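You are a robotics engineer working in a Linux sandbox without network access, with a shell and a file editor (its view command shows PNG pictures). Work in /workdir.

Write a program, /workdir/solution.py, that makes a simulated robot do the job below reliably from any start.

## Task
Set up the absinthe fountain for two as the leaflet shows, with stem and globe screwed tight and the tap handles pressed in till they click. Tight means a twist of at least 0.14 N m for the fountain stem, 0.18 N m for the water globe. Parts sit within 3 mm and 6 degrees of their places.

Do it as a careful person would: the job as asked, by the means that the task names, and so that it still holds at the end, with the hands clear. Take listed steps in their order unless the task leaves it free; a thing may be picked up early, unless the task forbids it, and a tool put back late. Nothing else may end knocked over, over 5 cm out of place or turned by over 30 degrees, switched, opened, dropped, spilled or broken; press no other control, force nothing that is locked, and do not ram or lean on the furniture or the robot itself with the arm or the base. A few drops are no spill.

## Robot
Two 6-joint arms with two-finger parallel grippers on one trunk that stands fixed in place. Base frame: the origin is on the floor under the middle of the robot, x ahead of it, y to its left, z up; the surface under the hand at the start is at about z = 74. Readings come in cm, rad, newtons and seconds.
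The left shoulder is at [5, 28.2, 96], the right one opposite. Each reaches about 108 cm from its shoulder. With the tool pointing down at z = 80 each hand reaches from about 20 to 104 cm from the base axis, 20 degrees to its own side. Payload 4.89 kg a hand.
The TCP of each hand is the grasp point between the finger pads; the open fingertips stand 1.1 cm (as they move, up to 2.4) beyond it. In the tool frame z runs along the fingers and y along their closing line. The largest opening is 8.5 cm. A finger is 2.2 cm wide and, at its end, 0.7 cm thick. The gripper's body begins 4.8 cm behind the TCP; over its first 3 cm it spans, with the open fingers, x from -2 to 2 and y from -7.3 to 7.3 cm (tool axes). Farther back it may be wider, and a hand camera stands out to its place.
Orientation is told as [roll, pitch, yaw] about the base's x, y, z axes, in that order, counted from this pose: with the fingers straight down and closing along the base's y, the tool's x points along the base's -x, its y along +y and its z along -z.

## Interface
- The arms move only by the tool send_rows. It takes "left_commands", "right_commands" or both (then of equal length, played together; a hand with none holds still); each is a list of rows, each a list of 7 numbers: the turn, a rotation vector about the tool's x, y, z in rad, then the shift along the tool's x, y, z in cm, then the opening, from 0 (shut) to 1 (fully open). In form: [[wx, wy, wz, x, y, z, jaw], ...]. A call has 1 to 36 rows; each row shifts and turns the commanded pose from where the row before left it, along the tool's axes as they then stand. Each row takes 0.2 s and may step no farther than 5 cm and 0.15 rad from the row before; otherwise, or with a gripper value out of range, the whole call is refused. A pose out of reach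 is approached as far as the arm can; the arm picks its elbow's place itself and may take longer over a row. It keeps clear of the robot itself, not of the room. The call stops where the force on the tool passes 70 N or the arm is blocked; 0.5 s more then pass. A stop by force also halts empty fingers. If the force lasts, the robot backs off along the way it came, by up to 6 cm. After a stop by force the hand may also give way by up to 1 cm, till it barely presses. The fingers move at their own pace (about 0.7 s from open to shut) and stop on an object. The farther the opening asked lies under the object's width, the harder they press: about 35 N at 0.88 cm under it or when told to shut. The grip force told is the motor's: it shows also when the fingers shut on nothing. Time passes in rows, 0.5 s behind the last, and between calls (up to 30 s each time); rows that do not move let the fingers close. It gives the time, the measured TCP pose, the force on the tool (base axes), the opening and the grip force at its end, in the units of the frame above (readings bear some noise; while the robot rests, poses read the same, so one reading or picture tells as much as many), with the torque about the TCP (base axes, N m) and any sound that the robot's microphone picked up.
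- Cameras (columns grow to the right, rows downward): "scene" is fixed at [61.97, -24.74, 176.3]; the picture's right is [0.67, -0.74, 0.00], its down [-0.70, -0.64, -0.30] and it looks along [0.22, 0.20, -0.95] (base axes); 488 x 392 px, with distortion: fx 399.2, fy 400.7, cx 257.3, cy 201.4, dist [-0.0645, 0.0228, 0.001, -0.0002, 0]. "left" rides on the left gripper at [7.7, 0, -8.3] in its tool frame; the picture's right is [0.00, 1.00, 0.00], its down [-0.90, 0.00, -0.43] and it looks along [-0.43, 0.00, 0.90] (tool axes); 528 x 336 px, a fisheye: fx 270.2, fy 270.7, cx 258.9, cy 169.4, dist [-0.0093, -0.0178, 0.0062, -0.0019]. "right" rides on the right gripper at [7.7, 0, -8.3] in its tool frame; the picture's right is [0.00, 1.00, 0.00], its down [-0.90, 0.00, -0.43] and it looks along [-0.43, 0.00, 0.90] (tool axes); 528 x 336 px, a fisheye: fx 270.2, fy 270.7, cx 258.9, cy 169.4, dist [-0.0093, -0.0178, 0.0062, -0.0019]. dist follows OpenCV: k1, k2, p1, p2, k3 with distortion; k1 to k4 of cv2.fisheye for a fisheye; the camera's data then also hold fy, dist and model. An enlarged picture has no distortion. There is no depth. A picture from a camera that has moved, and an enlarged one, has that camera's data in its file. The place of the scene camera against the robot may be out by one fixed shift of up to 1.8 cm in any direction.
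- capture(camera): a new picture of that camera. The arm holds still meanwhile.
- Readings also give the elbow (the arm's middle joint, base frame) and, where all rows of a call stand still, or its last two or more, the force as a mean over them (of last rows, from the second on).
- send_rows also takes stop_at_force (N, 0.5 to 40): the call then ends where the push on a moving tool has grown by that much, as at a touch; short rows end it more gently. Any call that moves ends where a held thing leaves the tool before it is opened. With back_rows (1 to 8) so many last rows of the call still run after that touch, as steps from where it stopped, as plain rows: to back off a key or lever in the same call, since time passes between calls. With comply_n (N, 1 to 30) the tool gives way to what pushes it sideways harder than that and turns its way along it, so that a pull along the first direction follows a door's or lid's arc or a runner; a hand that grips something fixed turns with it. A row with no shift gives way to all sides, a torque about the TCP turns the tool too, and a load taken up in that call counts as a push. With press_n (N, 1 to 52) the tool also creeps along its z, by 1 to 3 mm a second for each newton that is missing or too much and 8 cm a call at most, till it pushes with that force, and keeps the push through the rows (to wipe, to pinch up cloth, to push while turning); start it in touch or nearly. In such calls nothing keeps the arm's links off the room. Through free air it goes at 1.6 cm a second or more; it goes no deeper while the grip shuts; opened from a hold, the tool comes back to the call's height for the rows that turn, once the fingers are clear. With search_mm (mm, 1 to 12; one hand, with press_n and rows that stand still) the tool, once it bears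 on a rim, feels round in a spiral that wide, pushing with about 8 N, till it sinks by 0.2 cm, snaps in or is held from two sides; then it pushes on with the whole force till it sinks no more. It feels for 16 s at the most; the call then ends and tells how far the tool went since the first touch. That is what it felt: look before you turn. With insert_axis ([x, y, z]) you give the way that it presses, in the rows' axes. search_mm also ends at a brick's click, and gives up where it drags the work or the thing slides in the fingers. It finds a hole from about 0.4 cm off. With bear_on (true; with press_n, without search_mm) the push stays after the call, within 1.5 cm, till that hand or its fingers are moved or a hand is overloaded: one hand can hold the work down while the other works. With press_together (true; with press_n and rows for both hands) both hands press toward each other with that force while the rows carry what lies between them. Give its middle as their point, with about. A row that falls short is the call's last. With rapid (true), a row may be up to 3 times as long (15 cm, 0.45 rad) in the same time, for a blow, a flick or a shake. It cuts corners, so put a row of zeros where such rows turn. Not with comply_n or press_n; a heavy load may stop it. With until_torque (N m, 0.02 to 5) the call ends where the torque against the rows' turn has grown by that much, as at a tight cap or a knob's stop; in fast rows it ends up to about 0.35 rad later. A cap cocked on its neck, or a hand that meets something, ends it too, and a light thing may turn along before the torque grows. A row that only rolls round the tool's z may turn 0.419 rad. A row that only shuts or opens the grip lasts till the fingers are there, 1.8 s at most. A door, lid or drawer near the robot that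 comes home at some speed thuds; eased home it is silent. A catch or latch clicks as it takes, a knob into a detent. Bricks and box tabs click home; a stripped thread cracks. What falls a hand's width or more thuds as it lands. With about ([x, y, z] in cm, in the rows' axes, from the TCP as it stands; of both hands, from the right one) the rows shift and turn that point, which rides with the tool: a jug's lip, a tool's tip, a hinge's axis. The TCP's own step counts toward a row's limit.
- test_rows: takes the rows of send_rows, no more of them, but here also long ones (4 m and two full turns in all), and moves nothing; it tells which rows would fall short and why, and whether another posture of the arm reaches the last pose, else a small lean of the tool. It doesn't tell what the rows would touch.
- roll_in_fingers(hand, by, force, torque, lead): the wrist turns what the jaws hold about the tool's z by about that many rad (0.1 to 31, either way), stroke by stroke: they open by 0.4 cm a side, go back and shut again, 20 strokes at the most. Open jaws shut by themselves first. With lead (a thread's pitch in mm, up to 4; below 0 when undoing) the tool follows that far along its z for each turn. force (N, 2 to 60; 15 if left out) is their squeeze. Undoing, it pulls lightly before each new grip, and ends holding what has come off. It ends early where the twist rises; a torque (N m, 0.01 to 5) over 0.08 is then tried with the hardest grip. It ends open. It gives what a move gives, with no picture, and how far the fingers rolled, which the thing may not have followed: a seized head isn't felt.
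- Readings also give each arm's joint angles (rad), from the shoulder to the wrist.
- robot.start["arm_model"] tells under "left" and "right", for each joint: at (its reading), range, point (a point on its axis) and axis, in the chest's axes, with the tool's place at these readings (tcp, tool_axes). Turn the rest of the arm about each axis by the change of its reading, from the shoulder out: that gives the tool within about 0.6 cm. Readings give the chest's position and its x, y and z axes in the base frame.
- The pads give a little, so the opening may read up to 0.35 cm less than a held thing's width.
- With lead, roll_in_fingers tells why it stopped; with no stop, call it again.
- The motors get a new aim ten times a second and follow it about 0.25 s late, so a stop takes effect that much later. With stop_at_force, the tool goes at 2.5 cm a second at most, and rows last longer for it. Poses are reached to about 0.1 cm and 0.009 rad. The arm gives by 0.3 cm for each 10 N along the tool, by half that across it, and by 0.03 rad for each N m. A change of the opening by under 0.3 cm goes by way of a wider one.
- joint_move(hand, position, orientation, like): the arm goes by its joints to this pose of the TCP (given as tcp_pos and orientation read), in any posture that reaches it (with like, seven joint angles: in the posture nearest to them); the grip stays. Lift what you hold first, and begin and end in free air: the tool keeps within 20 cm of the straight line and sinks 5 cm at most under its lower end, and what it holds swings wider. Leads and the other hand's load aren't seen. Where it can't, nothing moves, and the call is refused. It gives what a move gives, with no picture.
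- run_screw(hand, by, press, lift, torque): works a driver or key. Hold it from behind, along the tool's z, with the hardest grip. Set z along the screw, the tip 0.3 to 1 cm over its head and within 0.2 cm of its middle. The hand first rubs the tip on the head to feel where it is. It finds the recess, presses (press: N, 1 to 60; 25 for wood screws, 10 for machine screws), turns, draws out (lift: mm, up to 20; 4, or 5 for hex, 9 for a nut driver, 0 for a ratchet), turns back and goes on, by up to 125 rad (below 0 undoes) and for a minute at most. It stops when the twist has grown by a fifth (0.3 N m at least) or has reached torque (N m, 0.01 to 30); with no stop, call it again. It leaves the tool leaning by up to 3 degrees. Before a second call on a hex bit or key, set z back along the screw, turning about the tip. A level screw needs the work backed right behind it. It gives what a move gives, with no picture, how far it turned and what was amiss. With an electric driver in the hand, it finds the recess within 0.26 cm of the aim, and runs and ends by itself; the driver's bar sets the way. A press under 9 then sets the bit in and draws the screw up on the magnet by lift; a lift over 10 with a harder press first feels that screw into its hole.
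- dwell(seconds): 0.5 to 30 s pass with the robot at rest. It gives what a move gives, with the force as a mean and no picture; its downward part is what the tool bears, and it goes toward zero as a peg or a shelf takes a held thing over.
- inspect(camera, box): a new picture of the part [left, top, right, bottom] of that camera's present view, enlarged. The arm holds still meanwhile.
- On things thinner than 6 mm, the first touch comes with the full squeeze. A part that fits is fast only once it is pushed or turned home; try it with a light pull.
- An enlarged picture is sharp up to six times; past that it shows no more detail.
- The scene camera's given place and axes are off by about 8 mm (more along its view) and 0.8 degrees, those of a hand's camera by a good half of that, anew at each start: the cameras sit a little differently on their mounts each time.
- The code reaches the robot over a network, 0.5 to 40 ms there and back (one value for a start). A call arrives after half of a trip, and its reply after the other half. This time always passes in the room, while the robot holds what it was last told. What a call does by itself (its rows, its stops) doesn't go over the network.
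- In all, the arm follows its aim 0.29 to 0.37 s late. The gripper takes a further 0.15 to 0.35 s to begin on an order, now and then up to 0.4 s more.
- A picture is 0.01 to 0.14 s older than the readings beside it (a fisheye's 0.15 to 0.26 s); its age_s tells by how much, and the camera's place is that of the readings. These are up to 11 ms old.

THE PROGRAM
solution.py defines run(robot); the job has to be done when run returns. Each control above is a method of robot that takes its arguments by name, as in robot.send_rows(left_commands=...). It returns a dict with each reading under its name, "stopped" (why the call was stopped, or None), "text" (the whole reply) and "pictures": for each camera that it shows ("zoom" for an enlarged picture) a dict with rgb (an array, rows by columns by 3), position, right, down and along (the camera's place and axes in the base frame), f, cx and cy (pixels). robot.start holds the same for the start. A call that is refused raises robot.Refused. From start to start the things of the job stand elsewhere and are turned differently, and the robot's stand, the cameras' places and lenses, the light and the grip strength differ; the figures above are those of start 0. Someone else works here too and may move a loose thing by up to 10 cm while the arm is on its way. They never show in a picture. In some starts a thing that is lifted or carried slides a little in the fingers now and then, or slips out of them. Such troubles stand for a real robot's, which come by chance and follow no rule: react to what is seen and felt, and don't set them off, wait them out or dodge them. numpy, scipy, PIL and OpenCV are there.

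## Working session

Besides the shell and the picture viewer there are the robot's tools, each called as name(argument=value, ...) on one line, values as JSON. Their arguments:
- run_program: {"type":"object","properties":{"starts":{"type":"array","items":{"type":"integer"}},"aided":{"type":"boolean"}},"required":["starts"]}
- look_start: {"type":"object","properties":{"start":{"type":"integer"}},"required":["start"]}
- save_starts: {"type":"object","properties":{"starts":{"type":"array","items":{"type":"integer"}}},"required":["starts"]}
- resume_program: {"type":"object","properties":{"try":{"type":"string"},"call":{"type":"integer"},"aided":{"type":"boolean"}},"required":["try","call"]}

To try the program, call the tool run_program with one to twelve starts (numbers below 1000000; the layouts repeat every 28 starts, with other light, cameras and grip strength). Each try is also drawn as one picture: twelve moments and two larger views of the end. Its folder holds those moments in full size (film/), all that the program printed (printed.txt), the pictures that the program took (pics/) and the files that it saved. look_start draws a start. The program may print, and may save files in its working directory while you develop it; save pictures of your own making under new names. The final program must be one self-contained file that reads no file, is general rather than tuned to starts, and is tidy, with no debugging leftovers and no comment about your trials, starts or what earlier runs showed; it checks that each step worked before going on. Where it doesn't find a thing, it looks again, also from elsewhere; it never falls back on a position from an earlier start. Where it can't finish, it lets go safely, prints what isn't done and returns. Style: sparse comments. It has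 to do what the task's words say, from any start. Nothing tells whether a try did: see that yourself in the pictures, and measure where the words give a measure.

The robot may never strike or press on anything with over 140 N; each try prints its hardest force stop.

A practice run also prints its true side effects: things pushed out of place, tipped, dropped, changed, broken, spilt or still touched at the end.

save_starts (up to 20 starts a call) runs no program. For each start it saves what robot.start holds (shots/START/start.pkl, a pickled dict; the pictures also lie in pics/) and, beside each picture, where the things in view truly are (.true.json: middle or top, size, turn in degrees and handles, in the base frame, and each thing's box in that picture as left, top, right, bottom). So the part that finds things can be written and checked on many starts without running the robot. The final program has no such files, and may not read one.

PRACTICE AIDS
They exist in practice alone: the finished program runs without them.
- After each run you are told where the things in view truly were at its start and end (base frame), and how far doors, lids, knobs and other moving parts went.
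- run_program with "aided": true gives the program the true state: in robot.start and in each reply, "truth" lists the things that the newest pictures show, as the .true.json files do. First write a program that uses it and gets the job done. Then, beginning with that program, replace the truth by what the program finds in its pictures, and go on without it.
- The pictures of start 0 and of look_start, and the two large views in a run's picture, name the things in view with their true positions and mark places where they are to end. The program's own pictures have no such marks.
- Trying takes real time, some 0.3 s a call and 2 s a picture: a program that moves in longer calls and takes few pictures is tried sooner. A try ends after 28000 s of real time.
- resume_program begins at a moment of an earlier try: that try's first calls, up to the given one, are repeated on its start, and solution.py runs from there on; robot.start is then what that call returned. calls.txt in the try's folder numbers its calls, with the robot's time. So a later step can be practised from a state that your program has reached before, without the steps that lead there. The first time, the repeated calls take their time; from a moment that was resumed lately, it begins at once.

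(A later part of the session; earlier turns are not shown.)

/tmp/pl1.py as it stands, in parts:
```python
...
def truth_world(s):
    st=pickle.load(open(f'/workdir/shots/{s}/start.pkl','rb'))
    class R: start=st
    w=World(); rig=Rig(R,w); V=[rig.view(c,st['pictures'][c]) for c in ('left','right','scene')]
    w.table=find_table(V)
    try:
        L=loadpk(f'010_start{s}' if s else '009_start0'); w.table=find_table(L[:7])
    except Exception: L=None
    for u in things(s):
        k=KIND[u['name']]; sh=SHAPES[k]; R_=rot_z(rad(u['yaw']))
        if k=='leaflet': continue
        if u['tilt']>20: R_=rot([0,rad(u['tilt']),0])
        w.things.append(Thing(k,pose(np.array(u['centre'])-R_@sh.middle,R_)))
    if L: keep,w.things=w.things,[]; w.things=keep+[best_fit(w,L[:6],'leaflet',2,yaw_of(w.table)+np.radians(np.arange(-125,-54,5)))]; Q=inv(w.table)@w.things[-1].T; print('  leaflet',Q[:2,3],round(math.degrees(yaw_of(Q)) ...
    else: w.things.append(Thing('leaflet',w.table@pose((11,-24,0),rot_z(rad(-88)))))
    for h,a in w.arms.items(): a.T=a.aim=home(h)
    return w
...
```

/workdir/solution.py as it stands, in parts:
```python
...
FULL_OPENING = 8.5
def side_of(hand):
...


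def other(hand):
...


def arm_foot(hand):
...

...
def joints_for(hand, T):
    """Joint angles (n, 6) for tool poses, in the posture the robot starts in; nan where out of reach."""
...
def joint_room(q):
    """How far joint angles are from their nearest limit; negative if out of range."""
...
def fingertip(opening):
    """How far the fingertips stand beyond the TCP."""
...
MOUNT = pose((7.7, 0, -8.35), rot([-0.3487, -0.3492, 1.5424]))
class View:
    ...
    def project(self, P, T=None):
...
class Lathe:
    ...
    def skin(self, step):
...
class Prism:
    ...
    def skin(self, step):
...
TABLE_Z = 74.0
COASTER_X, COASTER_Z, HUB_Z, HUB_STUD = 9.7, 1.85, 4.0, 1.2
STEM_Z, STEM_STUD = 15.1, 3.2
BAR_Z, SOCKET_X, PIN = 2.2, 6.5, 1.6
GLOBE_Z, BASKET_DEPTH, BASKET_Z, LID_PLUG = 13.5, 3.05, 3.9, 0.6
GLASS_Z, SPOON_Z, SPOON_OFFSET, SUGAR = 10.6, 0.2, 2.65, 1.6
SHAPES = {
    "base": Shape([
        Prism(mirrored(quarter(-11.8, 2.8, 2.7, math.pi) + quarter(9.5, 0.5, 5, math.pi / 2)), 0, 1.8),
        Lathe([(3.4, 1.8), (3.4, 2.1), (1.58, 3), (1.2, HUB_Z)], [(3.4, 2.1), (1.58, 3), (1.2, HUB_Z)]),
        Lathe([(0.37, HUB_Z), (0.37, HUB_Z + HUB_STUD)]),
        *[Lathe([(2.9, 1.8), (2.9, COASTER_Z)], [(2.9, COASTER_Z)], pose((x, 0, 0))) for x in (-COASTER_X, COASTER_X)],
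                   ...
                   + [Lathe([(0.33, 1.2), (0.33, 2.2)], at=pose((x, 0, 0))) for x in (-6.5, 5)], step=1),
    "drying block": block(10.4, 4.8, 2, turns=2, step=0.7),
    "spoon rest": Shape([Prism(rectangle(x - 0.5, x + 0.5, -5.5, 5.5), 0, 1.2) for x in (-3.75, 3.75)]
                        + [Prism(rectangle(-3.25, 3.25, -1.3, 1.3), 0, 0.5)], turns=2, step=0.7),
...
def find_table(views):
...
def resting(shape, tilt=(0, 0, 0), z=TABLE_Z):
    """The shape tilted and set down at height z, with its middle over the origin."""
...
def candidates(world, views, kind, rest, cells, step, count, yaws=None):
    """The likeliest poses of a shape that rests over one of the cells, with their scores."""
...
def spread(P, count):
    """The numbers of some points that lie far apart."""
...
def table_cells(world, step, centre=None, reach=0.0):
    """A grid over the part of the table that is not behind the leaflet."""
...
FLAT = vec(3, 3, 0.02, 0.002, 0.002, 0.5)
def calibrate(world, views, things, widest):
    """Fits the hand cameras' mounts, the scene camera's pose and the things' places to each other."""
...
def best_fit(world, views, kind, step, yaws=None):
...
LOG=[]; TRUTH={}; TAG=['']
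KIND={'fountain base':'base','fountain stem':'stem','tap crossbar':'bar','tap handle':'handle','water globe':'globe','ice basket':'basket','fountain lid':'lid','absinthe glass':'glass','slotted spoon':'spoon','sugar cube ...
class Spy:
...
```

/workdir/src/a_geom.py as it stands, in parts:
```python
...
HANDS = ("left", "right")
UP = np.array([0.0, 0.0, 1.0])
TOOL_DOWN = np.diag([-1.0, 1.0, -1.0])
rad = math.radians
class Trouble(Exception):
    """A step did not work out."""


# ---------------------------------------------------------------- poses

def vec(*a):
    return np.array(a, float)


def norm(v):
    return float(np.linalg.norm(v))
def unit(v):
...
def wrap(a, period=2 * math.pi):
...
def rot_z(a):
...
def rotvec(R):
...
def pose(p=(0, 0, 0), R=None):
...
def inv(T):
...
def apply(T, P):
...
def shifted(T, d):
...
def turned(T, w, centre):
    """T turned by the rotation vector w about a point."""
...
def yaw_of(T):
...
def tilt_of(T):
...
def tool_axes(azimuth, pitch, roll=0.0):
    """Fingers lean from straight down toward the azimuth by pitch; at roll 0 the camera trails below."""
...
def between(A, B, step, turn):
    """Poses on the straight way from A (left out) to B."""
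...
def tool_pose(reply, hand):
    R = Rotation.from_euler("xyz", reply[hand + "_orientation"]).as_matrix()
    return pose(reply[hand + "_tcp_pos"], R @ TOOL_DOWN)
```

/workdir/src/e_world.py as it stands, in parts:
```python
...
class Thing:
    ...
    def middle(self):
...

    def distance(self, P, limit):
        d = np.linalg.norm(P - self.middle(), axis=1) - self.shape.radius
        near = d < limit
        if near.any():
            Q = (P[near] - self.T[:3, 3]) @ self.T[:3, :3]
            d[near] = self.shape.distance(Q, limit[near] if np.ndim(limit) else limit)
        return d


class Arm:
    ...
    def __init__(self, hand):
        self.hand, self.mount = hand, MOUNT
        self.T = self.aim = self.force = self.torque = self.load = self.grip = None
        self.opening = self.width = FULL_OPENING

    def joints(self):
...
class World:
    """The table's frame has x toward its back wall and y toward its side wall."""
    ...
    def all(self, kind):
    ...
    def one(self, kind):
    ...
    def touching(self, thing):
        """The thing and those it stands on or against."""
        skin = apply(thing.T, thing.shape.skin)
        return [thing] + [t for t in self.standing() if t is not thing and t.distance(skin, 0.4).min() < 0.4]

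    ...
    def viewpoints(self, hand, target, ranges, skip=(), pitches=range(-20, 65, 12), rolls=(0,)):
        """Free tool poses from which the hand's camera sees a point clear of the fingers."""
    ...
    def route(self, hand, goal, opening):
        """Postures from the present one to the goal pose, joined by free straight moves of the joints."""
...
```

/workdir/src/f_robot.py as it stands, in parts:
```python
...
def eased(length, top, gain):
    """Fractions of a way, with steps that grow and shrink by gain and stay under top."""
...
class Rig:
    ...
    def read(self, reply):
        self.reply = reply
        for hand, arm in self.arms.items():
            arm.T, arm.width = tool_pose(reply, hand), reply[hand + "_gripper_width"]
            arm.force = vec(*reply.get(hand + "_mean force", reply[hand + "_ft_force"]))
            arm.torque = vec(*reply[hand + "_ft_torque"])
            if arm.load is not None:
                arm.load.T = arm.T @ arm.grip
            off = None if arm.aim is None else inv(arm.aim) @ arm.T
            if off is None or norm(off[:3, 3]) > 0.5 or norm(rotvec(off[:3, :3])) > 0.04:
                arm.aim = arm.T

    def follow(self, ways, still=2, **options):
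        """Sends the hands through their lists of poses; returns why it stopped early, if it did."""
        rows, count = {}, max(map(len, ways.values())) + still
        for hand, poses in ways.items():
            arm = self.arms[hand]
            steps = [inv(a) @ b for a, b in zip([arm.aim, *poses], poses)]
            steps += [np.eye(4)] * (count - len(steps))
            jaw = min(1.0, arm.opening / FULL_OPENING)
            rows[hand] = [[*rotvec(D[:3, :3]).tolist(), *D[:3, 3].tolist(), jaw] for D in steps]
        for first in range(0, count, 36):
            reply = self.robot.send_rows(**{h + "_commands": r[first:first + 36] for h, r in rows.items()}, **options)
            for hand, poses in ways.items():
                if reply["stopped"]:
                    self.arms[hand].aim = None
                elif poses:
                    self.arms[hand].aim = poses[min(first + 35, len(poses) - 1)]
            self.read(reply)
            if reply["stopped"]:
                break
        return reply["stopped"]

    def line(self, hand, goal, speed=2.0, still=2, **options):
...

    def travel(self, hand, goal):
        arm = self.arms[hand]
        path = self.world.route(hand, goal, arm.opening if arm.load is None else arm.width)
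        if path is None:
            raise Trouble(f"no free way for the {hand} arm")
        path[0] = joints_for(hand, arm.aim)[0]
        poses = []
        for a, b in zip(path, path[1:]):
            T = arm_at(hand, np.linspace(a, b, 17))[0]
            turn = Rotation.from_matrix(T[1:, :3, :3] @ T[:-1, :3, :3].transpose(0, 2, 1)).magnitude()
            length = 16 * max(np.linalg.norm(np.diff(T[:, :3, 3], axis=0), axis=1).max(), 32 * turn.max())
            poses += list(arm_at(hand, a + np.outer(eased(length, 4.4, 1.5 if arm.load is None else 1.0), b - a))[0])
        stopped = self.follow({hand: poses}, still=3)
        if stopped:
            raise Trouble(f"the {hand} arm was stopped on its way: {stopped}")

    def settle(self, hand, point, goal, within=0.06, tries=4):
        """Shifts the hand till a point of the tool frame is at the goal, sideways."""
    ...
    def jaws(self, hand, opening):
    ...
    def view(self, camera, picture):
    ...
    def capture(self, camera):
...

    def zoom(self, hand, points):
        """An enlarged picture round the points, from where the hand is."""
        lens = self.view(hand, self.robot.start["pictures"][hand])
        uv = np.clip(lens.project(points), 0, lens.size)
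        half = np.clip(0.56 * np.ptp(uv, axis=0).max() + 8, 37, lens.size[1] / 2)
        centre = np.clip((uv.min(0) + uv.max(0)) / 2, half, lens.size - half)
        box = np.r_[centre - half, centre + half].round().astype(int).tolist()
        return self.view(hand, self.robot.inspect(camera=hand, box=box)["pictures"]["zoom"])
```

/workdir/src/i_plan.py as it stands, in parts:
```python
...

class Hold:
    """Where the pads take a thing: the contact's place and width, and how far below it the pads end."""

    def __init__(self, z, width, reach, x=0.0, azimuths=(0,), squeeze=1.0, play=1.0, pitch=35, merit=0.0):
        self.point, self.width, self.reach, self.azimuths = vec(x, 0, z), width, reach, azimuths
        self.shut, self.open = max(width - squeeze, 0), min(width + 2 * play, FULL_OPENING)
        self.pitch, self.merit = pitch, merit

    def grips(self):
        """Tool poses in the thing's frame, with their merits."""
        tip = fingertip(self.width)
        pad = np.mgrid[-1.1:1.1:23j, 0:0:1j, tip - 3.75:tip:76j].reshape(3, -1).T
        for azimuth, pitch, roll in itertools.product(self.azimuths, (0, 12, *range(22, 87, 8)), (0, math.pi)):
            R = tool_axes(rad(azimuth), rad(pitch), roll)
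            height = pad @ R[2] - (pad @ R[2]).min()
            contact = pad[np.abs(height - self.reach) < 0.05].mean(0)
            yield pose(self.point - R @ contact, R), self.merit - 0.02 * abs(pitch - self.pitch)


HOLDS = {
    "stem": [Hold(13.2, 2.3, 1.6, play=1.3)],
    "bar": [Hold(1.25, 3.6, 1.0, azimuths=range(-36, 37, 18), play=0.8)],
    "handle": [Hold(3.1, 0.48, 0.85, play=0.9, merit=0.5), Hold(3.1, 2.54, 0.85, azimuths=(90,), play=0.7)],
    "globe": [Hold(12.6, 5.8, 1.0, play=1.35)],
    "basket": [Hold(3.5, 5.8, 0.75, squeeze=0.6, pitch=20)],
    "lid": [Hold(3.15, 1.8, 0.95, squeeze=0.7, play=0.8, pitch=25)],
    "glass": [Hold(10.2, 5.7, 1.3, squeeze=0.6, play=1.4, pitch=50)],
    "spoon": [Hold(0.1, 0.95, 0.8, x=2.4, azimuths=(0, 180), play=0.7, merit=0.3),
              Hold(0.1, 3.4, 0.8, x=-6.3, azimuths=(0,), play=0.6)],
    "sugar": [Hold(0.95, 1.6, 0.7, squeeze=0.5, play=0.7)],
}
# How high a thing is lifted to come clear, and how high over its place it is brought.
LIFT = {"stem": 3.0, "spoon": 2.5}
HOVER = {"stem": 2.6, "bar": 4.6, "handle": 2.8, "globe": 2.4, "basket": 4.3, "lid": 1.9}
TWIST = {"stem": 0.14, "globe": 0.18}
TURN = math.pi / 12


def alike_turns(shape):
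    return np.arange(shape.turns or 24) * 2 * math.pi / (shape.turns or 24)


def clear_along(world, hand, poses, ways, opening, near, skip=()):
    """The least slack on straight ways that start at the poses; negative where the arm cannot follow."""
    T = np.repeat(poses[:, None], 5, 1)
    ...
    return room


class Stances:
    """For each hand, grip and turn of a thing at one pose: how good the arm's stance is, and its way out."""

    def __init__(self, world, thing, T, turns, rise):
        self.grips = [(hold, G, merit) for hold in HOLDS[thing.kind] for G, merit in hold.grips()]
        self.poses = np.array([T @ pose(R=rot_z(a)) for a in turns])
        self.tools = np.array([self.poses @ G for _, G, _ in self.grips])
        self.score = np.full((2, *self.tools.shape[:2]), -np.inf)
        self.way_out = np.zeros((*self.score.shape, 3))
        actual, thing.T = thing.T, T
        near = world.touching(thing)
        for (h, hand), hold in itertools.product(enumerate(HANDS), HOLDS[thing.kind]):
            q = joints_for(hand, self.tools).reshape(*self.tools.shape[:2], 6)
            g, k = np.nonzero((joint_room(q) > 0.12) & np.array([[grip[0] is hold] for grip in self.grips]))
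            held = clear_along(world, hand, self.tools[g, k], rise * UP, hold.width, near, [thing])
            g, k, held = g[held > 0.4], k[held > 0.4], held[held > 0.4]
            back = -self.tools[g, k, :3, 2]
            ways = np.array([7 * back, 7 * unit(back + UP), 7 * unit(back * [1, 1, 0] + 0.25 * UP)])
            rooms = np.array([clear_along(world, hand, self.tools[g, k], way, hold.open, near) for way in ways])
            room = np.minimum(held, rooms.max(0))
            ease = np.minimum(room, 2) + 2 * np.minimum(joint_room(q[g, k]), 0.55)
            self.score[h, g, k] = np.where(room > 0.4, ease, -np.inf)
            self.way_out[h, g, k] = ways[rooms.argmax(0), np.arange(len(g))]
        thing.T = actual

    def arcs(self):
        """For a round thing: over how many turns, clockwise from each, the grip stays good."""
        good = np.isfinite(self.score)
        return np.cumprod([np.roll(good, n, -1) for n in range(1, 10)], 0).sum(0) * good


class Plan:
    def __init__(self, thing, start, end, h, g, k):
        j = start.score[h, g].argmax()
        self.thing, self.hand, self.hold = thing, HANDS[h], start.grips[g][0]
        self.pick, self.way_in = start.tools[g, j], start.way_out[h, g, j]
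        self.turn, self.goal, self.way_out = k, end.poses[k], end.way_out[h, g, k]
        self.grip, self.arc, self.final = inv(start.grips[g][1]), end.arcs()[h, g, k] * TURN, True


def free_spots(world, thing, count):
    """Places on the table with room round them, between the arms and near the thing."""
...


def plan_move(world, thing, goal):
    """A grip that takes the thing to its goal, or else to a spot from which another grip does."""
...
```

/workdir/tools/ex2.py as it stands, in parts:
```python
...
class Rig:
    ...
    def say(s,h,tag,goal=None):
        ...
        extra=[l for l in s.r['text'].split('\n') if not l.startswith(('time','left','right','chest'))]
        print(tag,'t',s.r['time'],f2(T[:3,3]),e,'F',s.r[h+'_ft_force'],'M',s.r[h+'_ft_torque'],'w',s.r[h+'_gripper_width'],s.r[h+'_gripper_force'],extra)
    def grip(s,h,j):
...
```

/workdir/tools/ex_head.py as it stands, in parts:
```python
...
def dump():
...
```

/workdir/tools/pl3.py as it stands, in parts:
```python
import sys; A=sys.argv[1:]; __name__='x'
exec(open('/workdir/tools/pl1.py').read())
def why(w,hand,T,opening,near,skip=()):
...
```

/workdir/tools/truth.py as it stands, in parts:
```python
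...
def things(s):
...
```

```bash
cd /workdir
python3 - <<'E'
def sub(p,a,b,n=1):
    s=open(p).read(); assert s.count(a)>=1,(p,a); s=s.replace(a,b) if n==0 else s.replace(a,b,n); open(p,'w').write(s)
def cut(p,a,b,new):
    s=open(p).read(); i=s.index(a); j=s.index(b,i) if b else len(s); open(p,'w').write(s[:i]+new+s[j:])
p='src/i_plan.py'
cut(p,'class Hold:','def clear_along','''class Hold:
    """Where the pads take a thing: the contact's place and width, and how far past it the pads end."""

    def __init__(self, z, width, reach, x=0.0, azimuths=(0,), pitches=(0, 12, *range(22, 87, 8)), squeeze=1.0,
                 play=1.0, liked=35, merit=0.0, from_below=False):
        self.point, self.width = vec(x, 0, z), width
        self.shut, self.open = max(width - squeeze, 0), min(width + 2 * play, FULL_OPENING)
        tip = fingertip(width)
        pad = np.mgrid[-1.1:1.1:23j, 0:0:1j, tip - 3.75:tip:76j].reshape(3, -1).T
        self.grips = []
        for azimuth, pitch, roll in itertools.product(azimuths, pitches, (0, math.pi)):
            R = tool_axes(rad(azimuth), rad(pitch), roll)
            height = pad @ R[2] * (-1 if from_below else 1)
            contact = pad[np.abs(height - height.min() - reach) < 0.05].mean(0)
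            self.grips.append((self, pose(self.point - R @ contact, R), merit - 0.02 * abs(pitch - liked)))


HOLDS = {
    "stem": [Hold(13.2, 2.3, 1.6, play=1.3)],
    "bar": [Hold(1.25, 3.6, 1.0, azimuths=range(54, 127, 18), play=0.8)],
    "handle": [Hold(3.1, 0.48, 0.85, play=0.9, merit=0.5), Hold(3.1, 2.54, 0.85, azimuths=(90,), play=0.7)],
    "globe": [Hold(12.6, 5.8, 1.0, pitches=range(14, 105, 8), play=1.35),
              Hold(0.85, 3.2, 0.9, pitches=range(94, 150, 9), from_below=True, liked=110, merit=-3)],
    "basket": [Hold(3.5, 5.8, 0.75, squeeze=0.6, liked=20)],
    "lid": [Hold(3.15, 1.8, 0.95, squeeze=0.7, play=0.8, liked=25)],
    "glass": [Hold(10.2, 5.7, 1.3, squeeze=0.6, play=1.4, liked=50)],
    "spoon": [Hold(0.1, 0.95, 0.8, x=2.4, azimuths=(0, 180), play=0.7, merit=0.3),
              Hold(0.1, 3.4, 0.8, x=-6.3, play=0.6)],
    "sugar": [Hold(0.95, 1.6, 0.7, squeeze=0.5, play=0.7)],
}
# Heights over a part's place: where it starts to enter, and where it is let go.
ENTRY = {"stem": HUB_STUD, "bar": STEM_STUD, "handle": PIN, "globe": STEM_STUD - BAR_Z, "basket": BASKET_DEPTH,
         "lid": LID_PLUG}
RELEASE = {"basket": 0.45, "spoon": 0.08, "sugar": 0.08}
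LIFT, HOVER = 2.5, 1.5
TWIST = {"stem": 0.14, "globe": 0.18}
TURN = math.pi / 12


def alike(T, shape):
    """The poses in which the shape looks as it does at T."""
    count = shape.turns or 24
    return np.array([T @ pose(R=rot_z(2 * math.pi * k / count)) for k in range(count)])


def aligned(T, reference, shape):
    """Of the poses that look like T, the one nearest the reference."""
    a = yaw_of(inv(T) @ reference)
    return T @ pose(R=rot_z(a - wrap(a, 2 * math.pi / shape.turns) if shape.turns else a))


''')
cut(p,'class Stances:','def free_spots','''class Stances:
    """For each hand, grip and pose of a thing: how good the arm's stance is, and its way out."""

    def __init__(self, world, thing, poses, rise):
        self.grips = [grip for hold in HOLDS[thing.kind] for grip in hold.grips]
        self.merits = np.array([[merit] for _, _, merit in self.grips])
        self.poses, self.tools = poses, np.array([poses @ G for _, G, _ in self.grips])
        self.score = np.full((2, *self.tools.shape[:2]), -np.inf)
        self.way_out = np.zeros((*self.score.shape, 3))
        actual, thing.T = thing.T, poses[0]
        near = world.touching(thing)
        for (h, hand), hold in itertools.product(enumerate(HANDS), HOLDS[thing.kind]):
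            q = joints_for(hand, self.tools).reshape(*self.tools.shape[:2], 6)
            g, k = np.nonzero((joint_room(q) > 0.12) & np.array([[grip[0] is hold] for grip in self.grips]))
            held = clear_along(world, hand, self.tools[g, k], rise * UP, hold.width, near, [thing])
            g, k, held = g[held > 0.4], k[held > 0.4], held[held > 0.4]
            back = -self.tools[g, k, :3, 2]
            ways = np.array([7 * back, 7 * unit(back + UP), 7 * unit(back * [1, 1, 0] + 0.25 * UP)])
            rooms = np.array([clear_along(world, hand, self.tools[g, k], way, hold.open, near) for way in ways])
            room = np.minimum(held, rooms.max(0))
            ease = np.minimum(room, 2) + 2 * np.minimum(joint_room(q[g, k]), 0.55)
            self.score[h, g, k] = np.where(room > 0.4, ease, -np.inf)
            self.way_out[h, g, k] = ways[rooms.argmax(0), np.arange(len(g))]
        thing.T = actual

    def arcs(self):
        """For a round thing: over how many turns, clockwise from each, the grip stays good."""
        good = np.isfinite(self.score)
        return np.cumprod([np.roll(good, n, -1) for n in range(1, 10)], 0).sum(0) * good


class Plan:
    """One grip, with the thing's pose in the tool frame; final: it ends at the thing's place."""

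    def __init__(self, thing, start, end, total, final):
        h, g, k = np.unravel_index(total.argmax(), total.shape)
        j = start.score[h, g].argmax()
        self.thing, self.hand, self.hold, self.final = thing, HANDS[h], start.grips[g][0], final
        self.start, self.way_in, self.grip = start.poses[j], start.way_out[h, g, j], inv(start.grips[g][1])
        self.goal, self.way_out, self.arc = end.poses[k], end.way_out[h, g, k], end.arcs()[h, g, k] * TURN


''')
cut(p,'def plan_move(',None,'''def plan_aside(world, thing, start, onward):
    """A grip that stands the thing on a free spot, where one of the onward grips can take it."""
    taking = start.score.max(-1, keepdims=True) + start.merits
    count = len(start.poses)
    for spot in free_spots(world, thing, 4):
        for first in range(24 // count):
            end = Stances(world, thing, alike(pose(spot, rot_z(first * TURN)), thing.shape), LIFT)
            total = taking + end.score + (end.score + onward).max()
            if np.isfinite(total.max()):
                return Plan(thing, start, end, total, False)
    return plan_nearer(world, thing, start) if tilt_of(thing.T) > 0.3 else None


def plan_nearer(world, thing, start):
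    """A grip that lays a lying thing down as it is, but on a free spot and with its top toward the hand."""
    h, g, j = np.unravel_index((start.score + start.merits).argmax(), start.score.shape)
    for spot in free_spots(world, thing, 4):
        for lean in (1.3, -1.3, 2.0, -2.0, math.pi):
            way = spot - arm_foot(HANDS[h])
            turn = math.atan2(way[1], way[0]) + lean - math.atan2(thing.T[1, 2], thing.T[0, 2])
            T = shifted(turned(start.poses[j], turn * UP, thing.middle()), (spot - thing.middle()) * [1, 1, 0])
            end = Stances(world, thing, T[None], LIFT)
            if np.isfinite(end.score[h, g, 0]):
                return Plan(thing, start, end, np.arange(end.score.size).reshape(end.score.shape)
                            == np.ravel_multi_index((h, g, 0), end.score.shape), False)
    return None


def plan_move(world, thing, goal):
    """A grip that takes the thing to its goal, or else to a spot from which another grip does."""
    start = Stances(world, thing, alike(thing.T, thing.shape), LIFT)
    if not np.isfinite(start.score.max()):
        raise Trouble(f"no hand can get at the {thing.kind}")
    goal = shifted(goal, RELEASE.get(thing.kind, 0) * UP)
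    end = Stances(world, thing, alike(goal, thing.shape), ENTRY.get(thing.kind, 0) + HOVER)
    placing = end.score + end.merits
    if thing.kind in TWIST:
        placing = np.where((end.arcs() >= 3) & (end.merits > -2), placing + 0.45 * end.arcs(), -np.inf)
    total = start.score.max(-1, keepdims=True) + placing
    if np.isfinite(total.max()):
        return Plan(thing, start, end, total, True)
    plan = plan_aside(world, thing, start, placing.max(-1, keepdims=True)) if np.isfinite(placing.max()) else None
    if plan is None:
        raise Trouble(f"no grip takes the {thing.kind} to its place")
    return plan
''')

p='src/f_robot.py'
sub(p,'''            self.read(reply)
            if reply["stopped"]:
                break
''','''            self.read(reply)
            self.check_loads()
            if reply["stopped"]:
                break
''')
sub(p,'''    def follow(self''','''    def check_loads(self):
        for arm in self.arms.values():
            if arm.load is not None and arm.width < max(arm.held_width - 0.3, (arm.held_width + arm.opening) / 2 - 0.1):
                thing, arm.load = arm.load, None
                raise Lost(thing, "slipped out of the fingers")

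    def follow(self''')
sub(p,'''    def travel(self''','''    def shift(self, hand, d, speed=2.0, **options):
        return self.line(hand, shifted(self.arms[hand].aim, d), speed, **options)

    def travel(self''')
cut(p,'    def zoom(self',None,'''    def zoom(self, hand, points):
        """A picture of the points from where the hand is, enlarged as far as they allow."""
        lens = self.view(hand, self.robot.start["pictures"][hand])
        uv = np.clip(lens.project(points), 0, lens.size)
        half = max(0.56 * np.ptp(uv, axis=0).max() + 8, 37)
        if half > 150:
            return self.capture(hand)
        centre = np.clip((uv.min(0) + uv.max(0)) / 2, half, lens.size - half)
        box = np.r_[centre - half, centre + half].round().astype(int).tolist()
        return self.view(hand, self.robot.inspect(camera=hand, box=box)["pictures"]["zoom"])
''')
sub('src/a_geom.py','''    """A step did not work out."""
''','''    """A step did not work out."""


class Lost(Trouble):
    """A thing is not where it was taken to be."""

    def __init__(self, thing, how):
        super().__init__(f"the {thing.kind} {how}")
        self.thing = thing
''')
p='src/e_world.py'
sub(p,'self.opening = self.width = FULL_OPENING','self.opening = self.width = self.held_width = FULL_OPENING')
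sub(p,'''    def distance(self, P, limit):
        d = np.linalg''','''    def skin(self):
        return apply(self.T, self.shape.skin)

    def distance(self, P, limit):
        d = np.linalg''')
sub(p,'skin = apply(thing.T, thing.shape.skin)','skin = thing.skin()')
E
cat > src/h_survey.py <<'E'


# ---------------------------------------------------------------- looking round

RAISED = TABLE_Z + 1.2
# The grid step for a search, and the tilts (degrees) and heights at which a thing can rest.
RESTS = {
    "board": (1, [(0, TABLE_Z)]),
    "drying block": (0.7, [(0, TABLE_Z)]),
    "basket": (0.5, [(0, TABLE_Z)]),
    "lid": (0.5, [(0, TABLE_Z)]),
    "stem": (0.5, [(0, RAISED), (0, TABLE_Z)]),
    "glass": (0.5, [(0, TABLE_Z)]),
    "spoon": (0.6, [(0, RAISED)]),
    "spoon rest": (0.7, [(0, TABLE_Z)]),
    "bar": (0.5, [(0, TABLE_Z)]),
    "globe": (1, [(0, TABLE_Z), (0, RAISED), (54, TABLE_Z), (71, TABLE_Z)]),
    "sugar": (0.4, [(0, TABLE_Z)]),
    "handle": (0.4, [(0, TABLE_Z)]),
}
PAIRS = ("glass", "spoon", "sugar", "handle")
LYING = vec(3, 3, 0.15, 0.1, 0.1, 0.5)


def home(hand):
    return pose((44, 26 * side_of(hand), 112), TOOL_DOWN)


def go_home(rig, hands=HANDS):
    for hand in sorted(hands, key=lambda hand: rig.arms[hand].T[0, 3]):
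        if norm(rig.arms[hand].T[:3, 3] - home(hand)[:3, 3]) > 1:
            rig.travel(hand, home(hand))


def sweep(rig, x, y):
    """Both hands go to mirrored places high over the table and take a picture."""
    ways = {}
    for hand, arm in rig.arms.items():
        ways[hand] = between(arm.aim, pose((x, y * side_of(hand), 111), TOOL_DOWN), 3.5, 0.1)
    rig.follow(ways, still=3)
    return [rig.capture(hand) for hand in HANDS]


def freedom_of(thing):
    return FLAT if tilt_of(thing.T) < 0.2 else LYING


def find(world, views, kind, step, rests, count, centre=None, reach=0.0, yaws=None):
    """Likely things of a kind with how well they match, the best first."""
    shape, cells = SHAPES[kind], table_cells(world, step, centre, reach)
    rough = [c for tilt, z in rests
             for c in candidates(world, views, kind, resting(shape, (0, rad(tilt), 0), z), cells, step, count, yaws)]
    found = []
    for score, T in sorted(rough, key=lambda c: -c[0])[:count + len(rests) - 1]:
        thing = Thing(kind, T)
        found.append((0.65 * fit(world, views, thing, freedom_of(thing), 0.6 * step) + 0.35 * score, thing))
    return sorted(found, key=lambda f: -f[0])


def survey(rig):
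    world = rig.world
    rig.follow({hand: between(arm.aim, pose((*arm.T[:2, 3], 111), TOOL_DOWN), 3, 0.1) for hand, arm in rig.arms.items()}, 0)
    views = sweep(rig, 64, 15) + sweep(rig, 84, 24) + sweep(rig, 44, 22)
    world.table = find_table(views + [rig.capture("scene")])
    yaws = yaw_of(world.table) + np.radians(np.arange(-125, -54, 5))
    world.things.append(find(world, views, "leaflet", 2, [(0, TABLE_Z)], 2, yaws=yaws)[0][1])
    base = find(world, views, "base", 1.2, [(0, TABLE_Z)], 2)[0][1]
    world.things.append(base)
    calibrate(world, views, [base], 0.8)
    world.floor = TABLE_Z + 20
    wide, close = [], []
    for hand in HANDS:
        poses, q = world.viewpoints(hand, base.middle(), (30, 35, 40), [base], rolls=(-50, 0, 50))
        order = np.argsort(np.abs(q - rig.arms[hand].joints()).max(1))
        order = order[np.abs(q[order, 5]) < 2]
        poses, q = poses[order], q[order]
        for n, k in enumerate(sorted(spread(poses[:, :3, :3].reshape(-1, 9), 4), key=lambda k: q[k, 5])):
            rig.travel(hand, poses[k])
            close.append(rig.zoom(hand, base.skin()))
            if n in (0, 3):
                wide.append(rig.capture(hand))
        rig.travel(hand, home(hand))
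    views += wide
    calibrate(world, views + close, [base], 0.6)
    world.floor = TABLE_Z
    for kind, (step, rests) in RESTS.items():
        wanted = 2 if kind in PAIRS else 1
        for _, thing in find(world, views, kind, step, rests, wanted + 2):
            if len(world.all(kind)) < wanted and all(norm(thing.middle() - t.middle()) > 2 for t in world.all(kind)):
                world.things.append(thing)
E
cat > src/j_hands.py <<'E'


# ---------------------------------------------------------------- taking, placing and fastening

IN_FINGERS = vec(0.4, 0.06, 0.4, 0.025, 0.12, 0.025)
STANDING = vec(0.15, 0.15, 0.06, 0.004, 0.004, 0.02)
CLEAR = 0.25


def drop_of(T, shape):
    return apply(T, shape.middle)


def take(rig, plan):
    world, hand, thing, hold = rig.world, plan.hand, plan.thing, plan.hold
    arm = rig.arms[hand]
    arm.opening = hold.open
    grasp = plan.start @ inv(plan.grip)
    rig.travel(hand, shifted(grasp, plan.way_in))
    expected = thing.T
    if fit(world, [rig.zoom(hand, thing.skin())], thing, freedom_of(thing), 0.35) < CLEAR:
        thing.T = expected
        raise Lost(thing, "is no longer where it was seen")
    planned, grasp = grasp, aligned(thing.T, plan.start, thing.shape) @ inv(plan.grip)
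    if norm(grasp[:3, 3] - planned[:3, 3]) > 1:
        raise Trouble(f"the {thing.kind} has been shifted")
    contact = apply(plan.grip, hold.point)
    for share, speed in ((0.5, 2.0), (0, 0.5)):
        goal = shifted(grasp, share * plan.way_in)
        stopped = rig.line(hand, goal, speed, stop_at_force=4) if share else rig.shift(hand, -0.5 * plan.way_in, speed, stop_at_force=4)
        if stopped:
            rig.line(hand, shifted(grasp, plan.way_in))
            raise Lost(thing, "or something near it was in the fingers' way")
        rig.settle(hand, contact, apply(goal, contact), 0.1)
    close_on(rig, plan)
    rig.shift(hand, LIFT * UP, 0.5)


def close_on(rig, plan):
    arm, thing, hold = rig.arms[plan.hand], plan.thing, plan.hold
    rig.jaws(plan.hand, hold.shut)
    if not -0.4 < arm.width - hold.width < 0.35:
        let_go(rig, plan, plan.way_in)
        raise Lost(thing, "was not between the fingers")
    grip = inv(arm.T) @ thing.T
    contact = apply(inv(arm.T) @ aligned(thing.T, arm.T @ plan.grip, thing.shape), hold.point)
    arm.load, arm.grip, arm.held_width = thing, shifted(grip, vec(0, -contact[1], 0)), arm.width


def let_go(rig, plan, way):
    arm = rig.arms[plan.hand]
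    arm.load = None
    rig.jaws(plan.hand, plan.hold.open)
    rig.shift(plan.hand, way, 1.2)


def watch(rig, hand, target, skip):
    """Takes a hand to where its camera sees a point from the side of the other hand's camera."""
    world, worker = rig.world, rig.arms[other(hand)]
    world.arms_apart = 7
    poses, q = world.viewpoints(hand, target, (24, 32, 42, 54, 68), skip, range(4, 90, 12))
    world.arms_apart = 1.5
    sight = target - (poses @ MOUNT)[:, :3, 3]
    far = np.linalg.norm(sight, axis=1)
    across = np.linalg.norm(np.cross(unit(sight), unit(target - (worker.T @ MOUNT)[:3, 3])), axis=1)
    cost = far / 30 - 2.5 * across + 2 * np.abs(sight[:, 2] / far + 0.35) + 0.3 * np.abs(q - rig.arms[hand].joints()).max(1)
    for k in np.argsort(cost)[:4]:
        if world.route(hand, poses[k], rig.arms[hand].opening) is not None:
            return rig.travel(hand, poses[k])
    raise Trouble("there is no place to watch from")


def pictures_of(rig, points):
    return [rig.zoom(hand, points) for hand in HANDS]


def measure_load(rig, hand, support):
    """Finds how the held thing sits in the fingers, and where the thing under it stands."""
    world, arm = rig.world, rig.arms[hand]
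    thing = arm.load
    below = [] if support is None else support.skin()
    below = [p for p in below if norm(p - thing.middle()) < thing.shape.radius + 7]
    views = pictures_of(rig, np.vstack([thing.skin(), *below]))
    share = fit(world, views, thing, IN_FINGERS, 0.3, arm.T)
    if share < CLEAR:
        raise Trouble(f"the {thing.kind} does not show as it should in the fingers")
    arm.grip = inv(arm.T) @ thing.T
    if support is not None:
        fit(world, views, support, STANDING, 0.15)


def hold_over(rig, hand, goal, height):
    arm = rig.arms[hand]
    thing = arm.load
    T = shifted(aligned(goal, thing.T, thing.shape), height * UP)
    tool = T @ inv(arm.grip)
    if rig.line(hand, shifted(tool, arm.aim[:3, 3] - arm.T[:3, 3]), 0.5, stop_at_force=5):
        raise Trouble(f"the {thing.kind} met something over its place")
    point = vec(0, 0, 0) if thing.kind in ENTRY else thing.shape.middle
    rig.settle(hand, apply(arm.grip, point), apply(T, point), 0.05)


def lower(rig, hand, depth, force, step=0.1):
    count = max(1, math.ceil(depth / step))
    aim = rig.arms[hand].aim
    return rig.follow({hand: [shifted(aim, -UP * depth * k / count) for k in range(1, count + 1)]}, stop_at_force=force)


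def height_over(thing, goal):
    return thing.T[2, 3] - goal[2, 3]


def put(rig, plan, place):
    hand, thing = plan.hand, plan.thing
    arm = rig.arms[hand]
    entry = ENTRY.get(thing.kind, 0)
    goal = aligned(place.goal(), plan.goal, thing.shape)
    rig.travel(hand, shifted(goal @ inv(plan.grip), (entry + HOVER) * UP))
    watch(rig, other(hand), goal[:3, 3] + (entry + 1) * UP, [place.on.thing])
    for _ in range(2):
        measure_load(rig, hand, place.on.thing)
        hold_over(rig, hand, place.goal(), entry + 0.5)
    goal = place.goal()
    if thing.kind in RELEASE:
        lower(rig, hand, height_over(thing, goal) - RELEASE[thing.kind], 2.5, 0.15 if entry else 0.07)
    else:
        lower(rig, hand, height_over(thing, goal) + 0.3, 3, 0.15 if entry > 2 else 0.08)
    left = height_over(thing, goal)
    if left > {"stem": 0.85, "globe": 0.8, "handle": 1.0, "basket": 1.0}.get(thing.kind, 0.3):
        rig.shift(hand, (entry + HOVER - left) * UP, 0.5)
        raise Trouble(f"the {thing.kind} did not go in")
    if thing.kind in TWIST:
        go_home(rig, [other(hand)])
        screw(rig, plan, place)
    if thing.kind == "handle":
        press(rig, plan, place)
    let_go(rig, plan, plan.way_out)


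def set_aside(rig, plan):
    hand, thing = plan.hand, plan.thing
    rig.travel(hand, shifted(plan.goal @ inv(plan.grip), LIFT * UP))
    watch(rig, other(hand), thing.middle(), [])
    measure_load(rig, hand, None)
    hold_over(rig, hand, plan.goal, 0.6)
    lower(rig, hand, 1.2, 2.5)
    let_go(rig, plan, plan.way_out)


def twist_on(arm, axis):
    """The torque about an upright axis that the hand meets, in N m."""
    return arm.torque[2] + np.cross(arm.T[:3, 3] - axis, arm.force)[2] / 100


def screw(rig, plan, place):
    hand, thing = plan.hand, plan.thing
    arm = rig.arms[hand]
    contact = apply(plan.grip, plan.hold.point)
    for stroke in range(30):
        axis = apply(arm.T, contact)
        first = arm.aim
        angles = plan.arc * eased(plan.arc, 0.07, 0.03)
        way = [shifted(turned(first, -a * UP, axis), -0.02 * a * UP) for a in angles]
        stopped = rig.follow({hand: way}, until_torque=0.12)
        if stopped:
            for _ in range(30):
                rig.follow({hand: [turned(arm.aim, -0.015 * UP, axis)]}, still=4)
                if twist_on(arm, axis) > 1.7 * TWIST[thing.kind]:
                    return
        turn = yaw_of(first @ inv(arm.aim))
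        arm.load = None
        rig.jaws(hand, plan.hold.open)
        rig.follow({hand: [turned(arm.aim, a * UP, axis) for a in turn * eased(turn, 0.14, 0.05)]})
        rig.settle(hand, contact, vec(*axis[:2], apply(arm.T, contact)[2]), 0.08)
        close_on(rig, plan)
    raise Trouble(f"the {thing.kind} does not get tight")


def press(rig, plan, place):
    hand, thing = plan.hand, plan.thing
    for force in (6, 12, 18, 24, 32):
        axis = (-rig.arms[hand].T[2, :3]).tolist()
        rig.follow({hand: []}, still=8, press_n=force, insert_axis=axis)
        rig.arms[hand].aim = rig.arms[hand].T
        if "click" in rig.reply["text"]:
            break
    rig.shift(hand, 0.05 * UP)
E
cat > src/k_job.py <<'E'


# ---------------------------------------------------------------- the job

class Place:
    """Where the leaflet puts a part: its pose in the base's frame, and the place that it rests on."""

    def __init__(self, kind, on, x, y, z, yaw=0.0):
        self.kind, self.on, self.local, self.thing = kind, on, pose((x, y, z), rot_z(yaw)), None

    def drawn(self):
        return self.thing.T if self.on is None else self.on.drawn() @ inv(self.on.local) @ self.local

    def goal(self):
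        drawn, support = self.drawn(), self.on.thing
        carried = aligned(support.T, self.on.drawn(), support.shape) @ inv(self.on.local) @ self.local
        if self.kind == "handle":
            return carried
        return shifted(drawn, (carried[:3, 3] - drawn[:3, 3]) * (1 if self.kind in ENTRY else vec(0.5, 0.5, 1)))

    def miss(self):
        """How far the part is from its place: cm and degrees."""
        shape, goal = self.thing.shape, self.goal()
        T = aligned(self.thing.T, goal, shape)
        return norm(apply(T, shape.middle) - apply(goal, shape.middle)), math.degrees(norm(rotvec((inv(T) @ goal)[:3, :3])))


def leaflet_places(base):
    root = Place("base", None, 0, 0, 0)
    root.thing = base
    stem = Place("stem", root, 0, 0, HUB_Z)
    bar = Place("bar", stem, 0, 0, HUB_Z + STEM_Z)
    top = HUB_Z + STEM_Z + BAR_Z
    handles = [Place("handle", bar, end * SOCKET_X, 0, top - PIN) for end in (1, -1)]
    globe = Place("globe", stem, 0, 0, top)
    basket = Place("basket", globe, 0, 0, top + GLOBE_Z - BASKET_DEPTH)
    lid = Place("lid", basket, 0, 0, basket.local[2, 3] + BASKET_Z - LID_PLUG)
    ends = sorted((COASTER_X, -COASTER_X), key=lambda x: -apply(base.T, (x, 0, 0))[0])
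    rim = COASTER_Z + GLASS_Z
    glasses = [Place("glass", root, x, 0, COASTER_Z) for x in ends]
    spoons = [Place("spoon", on, x, -SPOON_OFFSET, rim, -math.pi / 2) for on, x in zip(glasses, ends)]
    sugars = [Place("sugar", on, x, 0, rim + SPOON_Z) for on, x in zip(spoons, ends)]
    return [stem, bar, *handles, globe, basket, lid, *glasses, *spoons, *sugars]


def loose_part(world, place):
    parts = [t for t in world.all(place.kind) if not t.placed]
    return min(parts, key=lambda t: norm(t.middle() - place.drawn()[:3, 3]), default=None)


def install(rig, place):
    world = rig.world
    thing = loose_part(world, place)
    for _ in range(3):
        plan = plan_move(world, thing, place.goal())
        take(rig, plan)
        if plan.final:
            break
        set_aside(rig, plan)
        go_home(rig)
    place.thing = thing
    put(rig, plan, place)
    thing.placed = True
    thing.T = aligned(place.goal(), thing.T, thing.shape)
    views = pictures_of(rig, thing.skin())
    fit(world, views, thing, vec(0.3, 0.3, 0.3, 0.03, 0.03, 0.1), 0.25)
    go_home(rig)
E
cat > tools/ex4.py <<'E'


import pickle, time, json, traceback, os
def f2(a,n=2): return np.round(np.array(a,float),n).tolist()
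TAG=['']; NPIC=[0]; VERB=[1]
KIND={'fountain base':'base','fountain stem':'stem','tap crossbar':'bar','tap handle':'handle','water globe':'globe','ice basket':'basket','fountain lid':'lid','absinthe glass':'glass','slotted spoon':'spoon','sugar cube':'sugar','peg board':'board','drying block':'drying block','spoon rest':'spoon rest','leaflet':'leaflet'}
DBG=open('dbg.txt','w',buffering=1); SPY=[]
def dbg(*a): print(f'[{SPY[0].n} {SPY[0].t:.0f}s]',*a,file=DBG)
class Spy:
    def __init__(s,robot): s.robot=robot; s.start=robot.start; s.truth=robot.start.get('truth',[]); s.n=0; s.t=0; SPY[:]=[s]
    def __getattr__(s,name):
        f=getattr(s.robot,name)
        def call(**kw):
            r=f(**kw); s.n+=1; s.t=r.get('time',s.t)
            if 'truth' in r and name in('capture','inspect'): s.truth=r['truth']
            if name not in('capture','inspect'):
                hands=[h for h in HANDS if h+'_commands' in kw] or [kw.get('hand','left')]; h=hands[0]
                opts={k:(f2(v) if isinstance(v,list) else v) for k,v in kw.items() if 'commands' not in k}
                extra=[l for l in r['text'].split('\n') if l and not l.startswith(('left','right','time','chest','truth','- ','Truth'))]
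                dbg('  .',h[0],len(kw.get(h+'_commands',[])),opts or '',f2(r[h+'_tcp_pos']),'F',f2(r.get(h+'_mean force',r[h+'_ft_force']),1),'T',f2(r[h+'_ft_torque']),'w',r[h+'_gripper_width'],r[h+'_gripper_force'],r['stopped'] or '',' '.join(extra)[:260])
            return r
        return call
_view=Rig.view
def _logview(rig,camera,picture):
    v=_view(rig,camera,picture)
    if picture is not rig.robot.start['pictures'][camera]:
        pic={k:x for k,x in picture.items()}
        with open('log.pk','ab') as f:
            pickle.dump(dict(tag=TAG[0],cam=camera,pic=pic,tool=v.tool,opening=v.opening,others=v.others,truth=rig.robot.truth,T=v.T,call=rig.robot.n,
                table=rig.world.table,things=[(t.kind,t.T) for t in rig.world.things]),f)
        v.index=NPIC[0]; NPIC[0]+=1
    return v
Rig.view=_logview
def terr(t):
    c=[u for u in SPY[0].truth if KIND.get(u['name'])==t.kind]
    if not c: return ''
    u=min(c,key=lambda u:norm(u['centre']-t.middle()))
    dy=math.degrees(wrap(yaw_of(t.T)-rad(u['yaw']),2*math.pi/t.shape.turns)) if t.shape.turns else 0
    return f"err {f2(t.middle()-u['centre'])} yaw {dy:.0f} tilt {math.degrees(tilt_of(t.T)):.1f}/{u['tilt']}"
_fit=fit
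def fit(world,views,thing,freedom,widest,frame=None):
    T=thing.T; m=thing.middle(); s=_fit(world,views,thing,freedom,widest,frame)
    if len(views)<4: dbg('fit',thing.kind,[v.index for v in views],f'share {s:.2f} moved',f2(thing.middle()-m),f'{math.degrees(norm(rotvec((inv(T)@thing.T)[:3,:3]))):.1f}deg',terr(thing))
    return s
def traced(name):
    f=globals()[name]
    def g(*a,**k):
        P=[x for x in a if isinstance(x,Plan)]
        if P and name=='take':
            p=P[0]; G=inv(p.grip); dbg('PLAN',p.thing.kind,p.hand,f'pitch {math.degrees(math.acos(-G[2,2])):.0f}','flip' if G[2,0]>1e-3 else '',f'hold {HOLDS[p.thing.kind].index(p.hold)} arc {math.degrees(p.arc):.0f}',p.final,'at',f2(p.thing.middle(),1))
        else: dbg('>',name)
        TAG[0]=name
        return f(*a,**k)
    globals()[name]=g
for _n in ('take','put','set_aside','screw','press','watch','let_go','survey'): traced(_n)
E
cat > /tmp/explore.py <<'E'
def run(robot):
    robot=Spy(robot); world=World(); rig=Rig(robot,world)
    survey(rig); rig.capture('scene')
    for t in world.things: dbg(t.kind,f2(t.middle(),1),terr(t))
    for place in leaflet_places(world.one('base')):
        try:
            install(rig,place); dbg('DONE',place.kind,f2(place.miss()),f'cpu {time.process_time():.0f}'); print('done',place.kind,f2(place.miss()))
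        except Exception as e:
            dbg(traceback.format_exc()); print('fail',place.kind,repr(e)); rig.capture('scene'); return
E
cat > tools/mk.sh <<'E'
#!/bin/bash
cd /workdir; cat src/*.py tools/ex4.py ${1:-/tmp/explore.py} > solution.py; python3 -m py_compile solution.py && python3 -m pyflakes solution.py 2>/dev/null | grep -v -e 'redefinition' -e 'imported but unused'; true
E
chmod +x tools/mk.sh; tools/mk.sh; python3 -m pyflakes --version
python3 - <<'E'
p='/workdir/tools/pl1.py'; s=open(p).read()
s=s.replace("best_fit(w,L[:6],'leaflet',2,yaw_of(w.table)+np.radians(np.arange(-125,-54,5)))]; Q=inv(w.table)@w.things[-1].T; print('  leaflet',Q[:2,3],round(math.degrees(yaw_of(Q))))","find(w,L[:6],'leaflet',2,[(0,74)],2,yaws=yaw_of(w.table)+np.radians(np.arange(-125,-54,5)))[0][1]]")
open(p,'w').write(s)
E
export OMP_NUM_THREADS=1; timeout 300 python3 tools/pl1.py 3 7 6
```

```text
3 y-85: ste:L38a135 bar:R38 han:R38h0 han:L38h0 glo:L54h0a135 bas:R22 lid:R22 gla:R46 gla:R46 spo:R38h0 spo:R38h0 sug:R46 sug:L38 22s
7 y-90: ste:L38a135 bar:L38 han:L38h0 han:L38h0 glo:L38h0a120 bas:L22 lid:R22 gla:L54 gla:L54 spo:R38h0 spo:R38h0 sug:R38 sug:R54f 22s
6 y76: ste:L54a120 bar:L38 han:L38h1 han:L38h1 glo:L54h0a90 bas:L46 lid:L46 gla:L46 gla:R46 spo:L38h1 spo:L38h1 sug:NONE sug:R46 29s
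python3.13: No module named pyflakes
```

```bash
cd /workdir; sed -i 's/azimuths=range(54, 127, 18)/azimuths=range(-36, 37, 18)/' src/i_plan.py; tools/mk.sh
```

```text
(no output)
```

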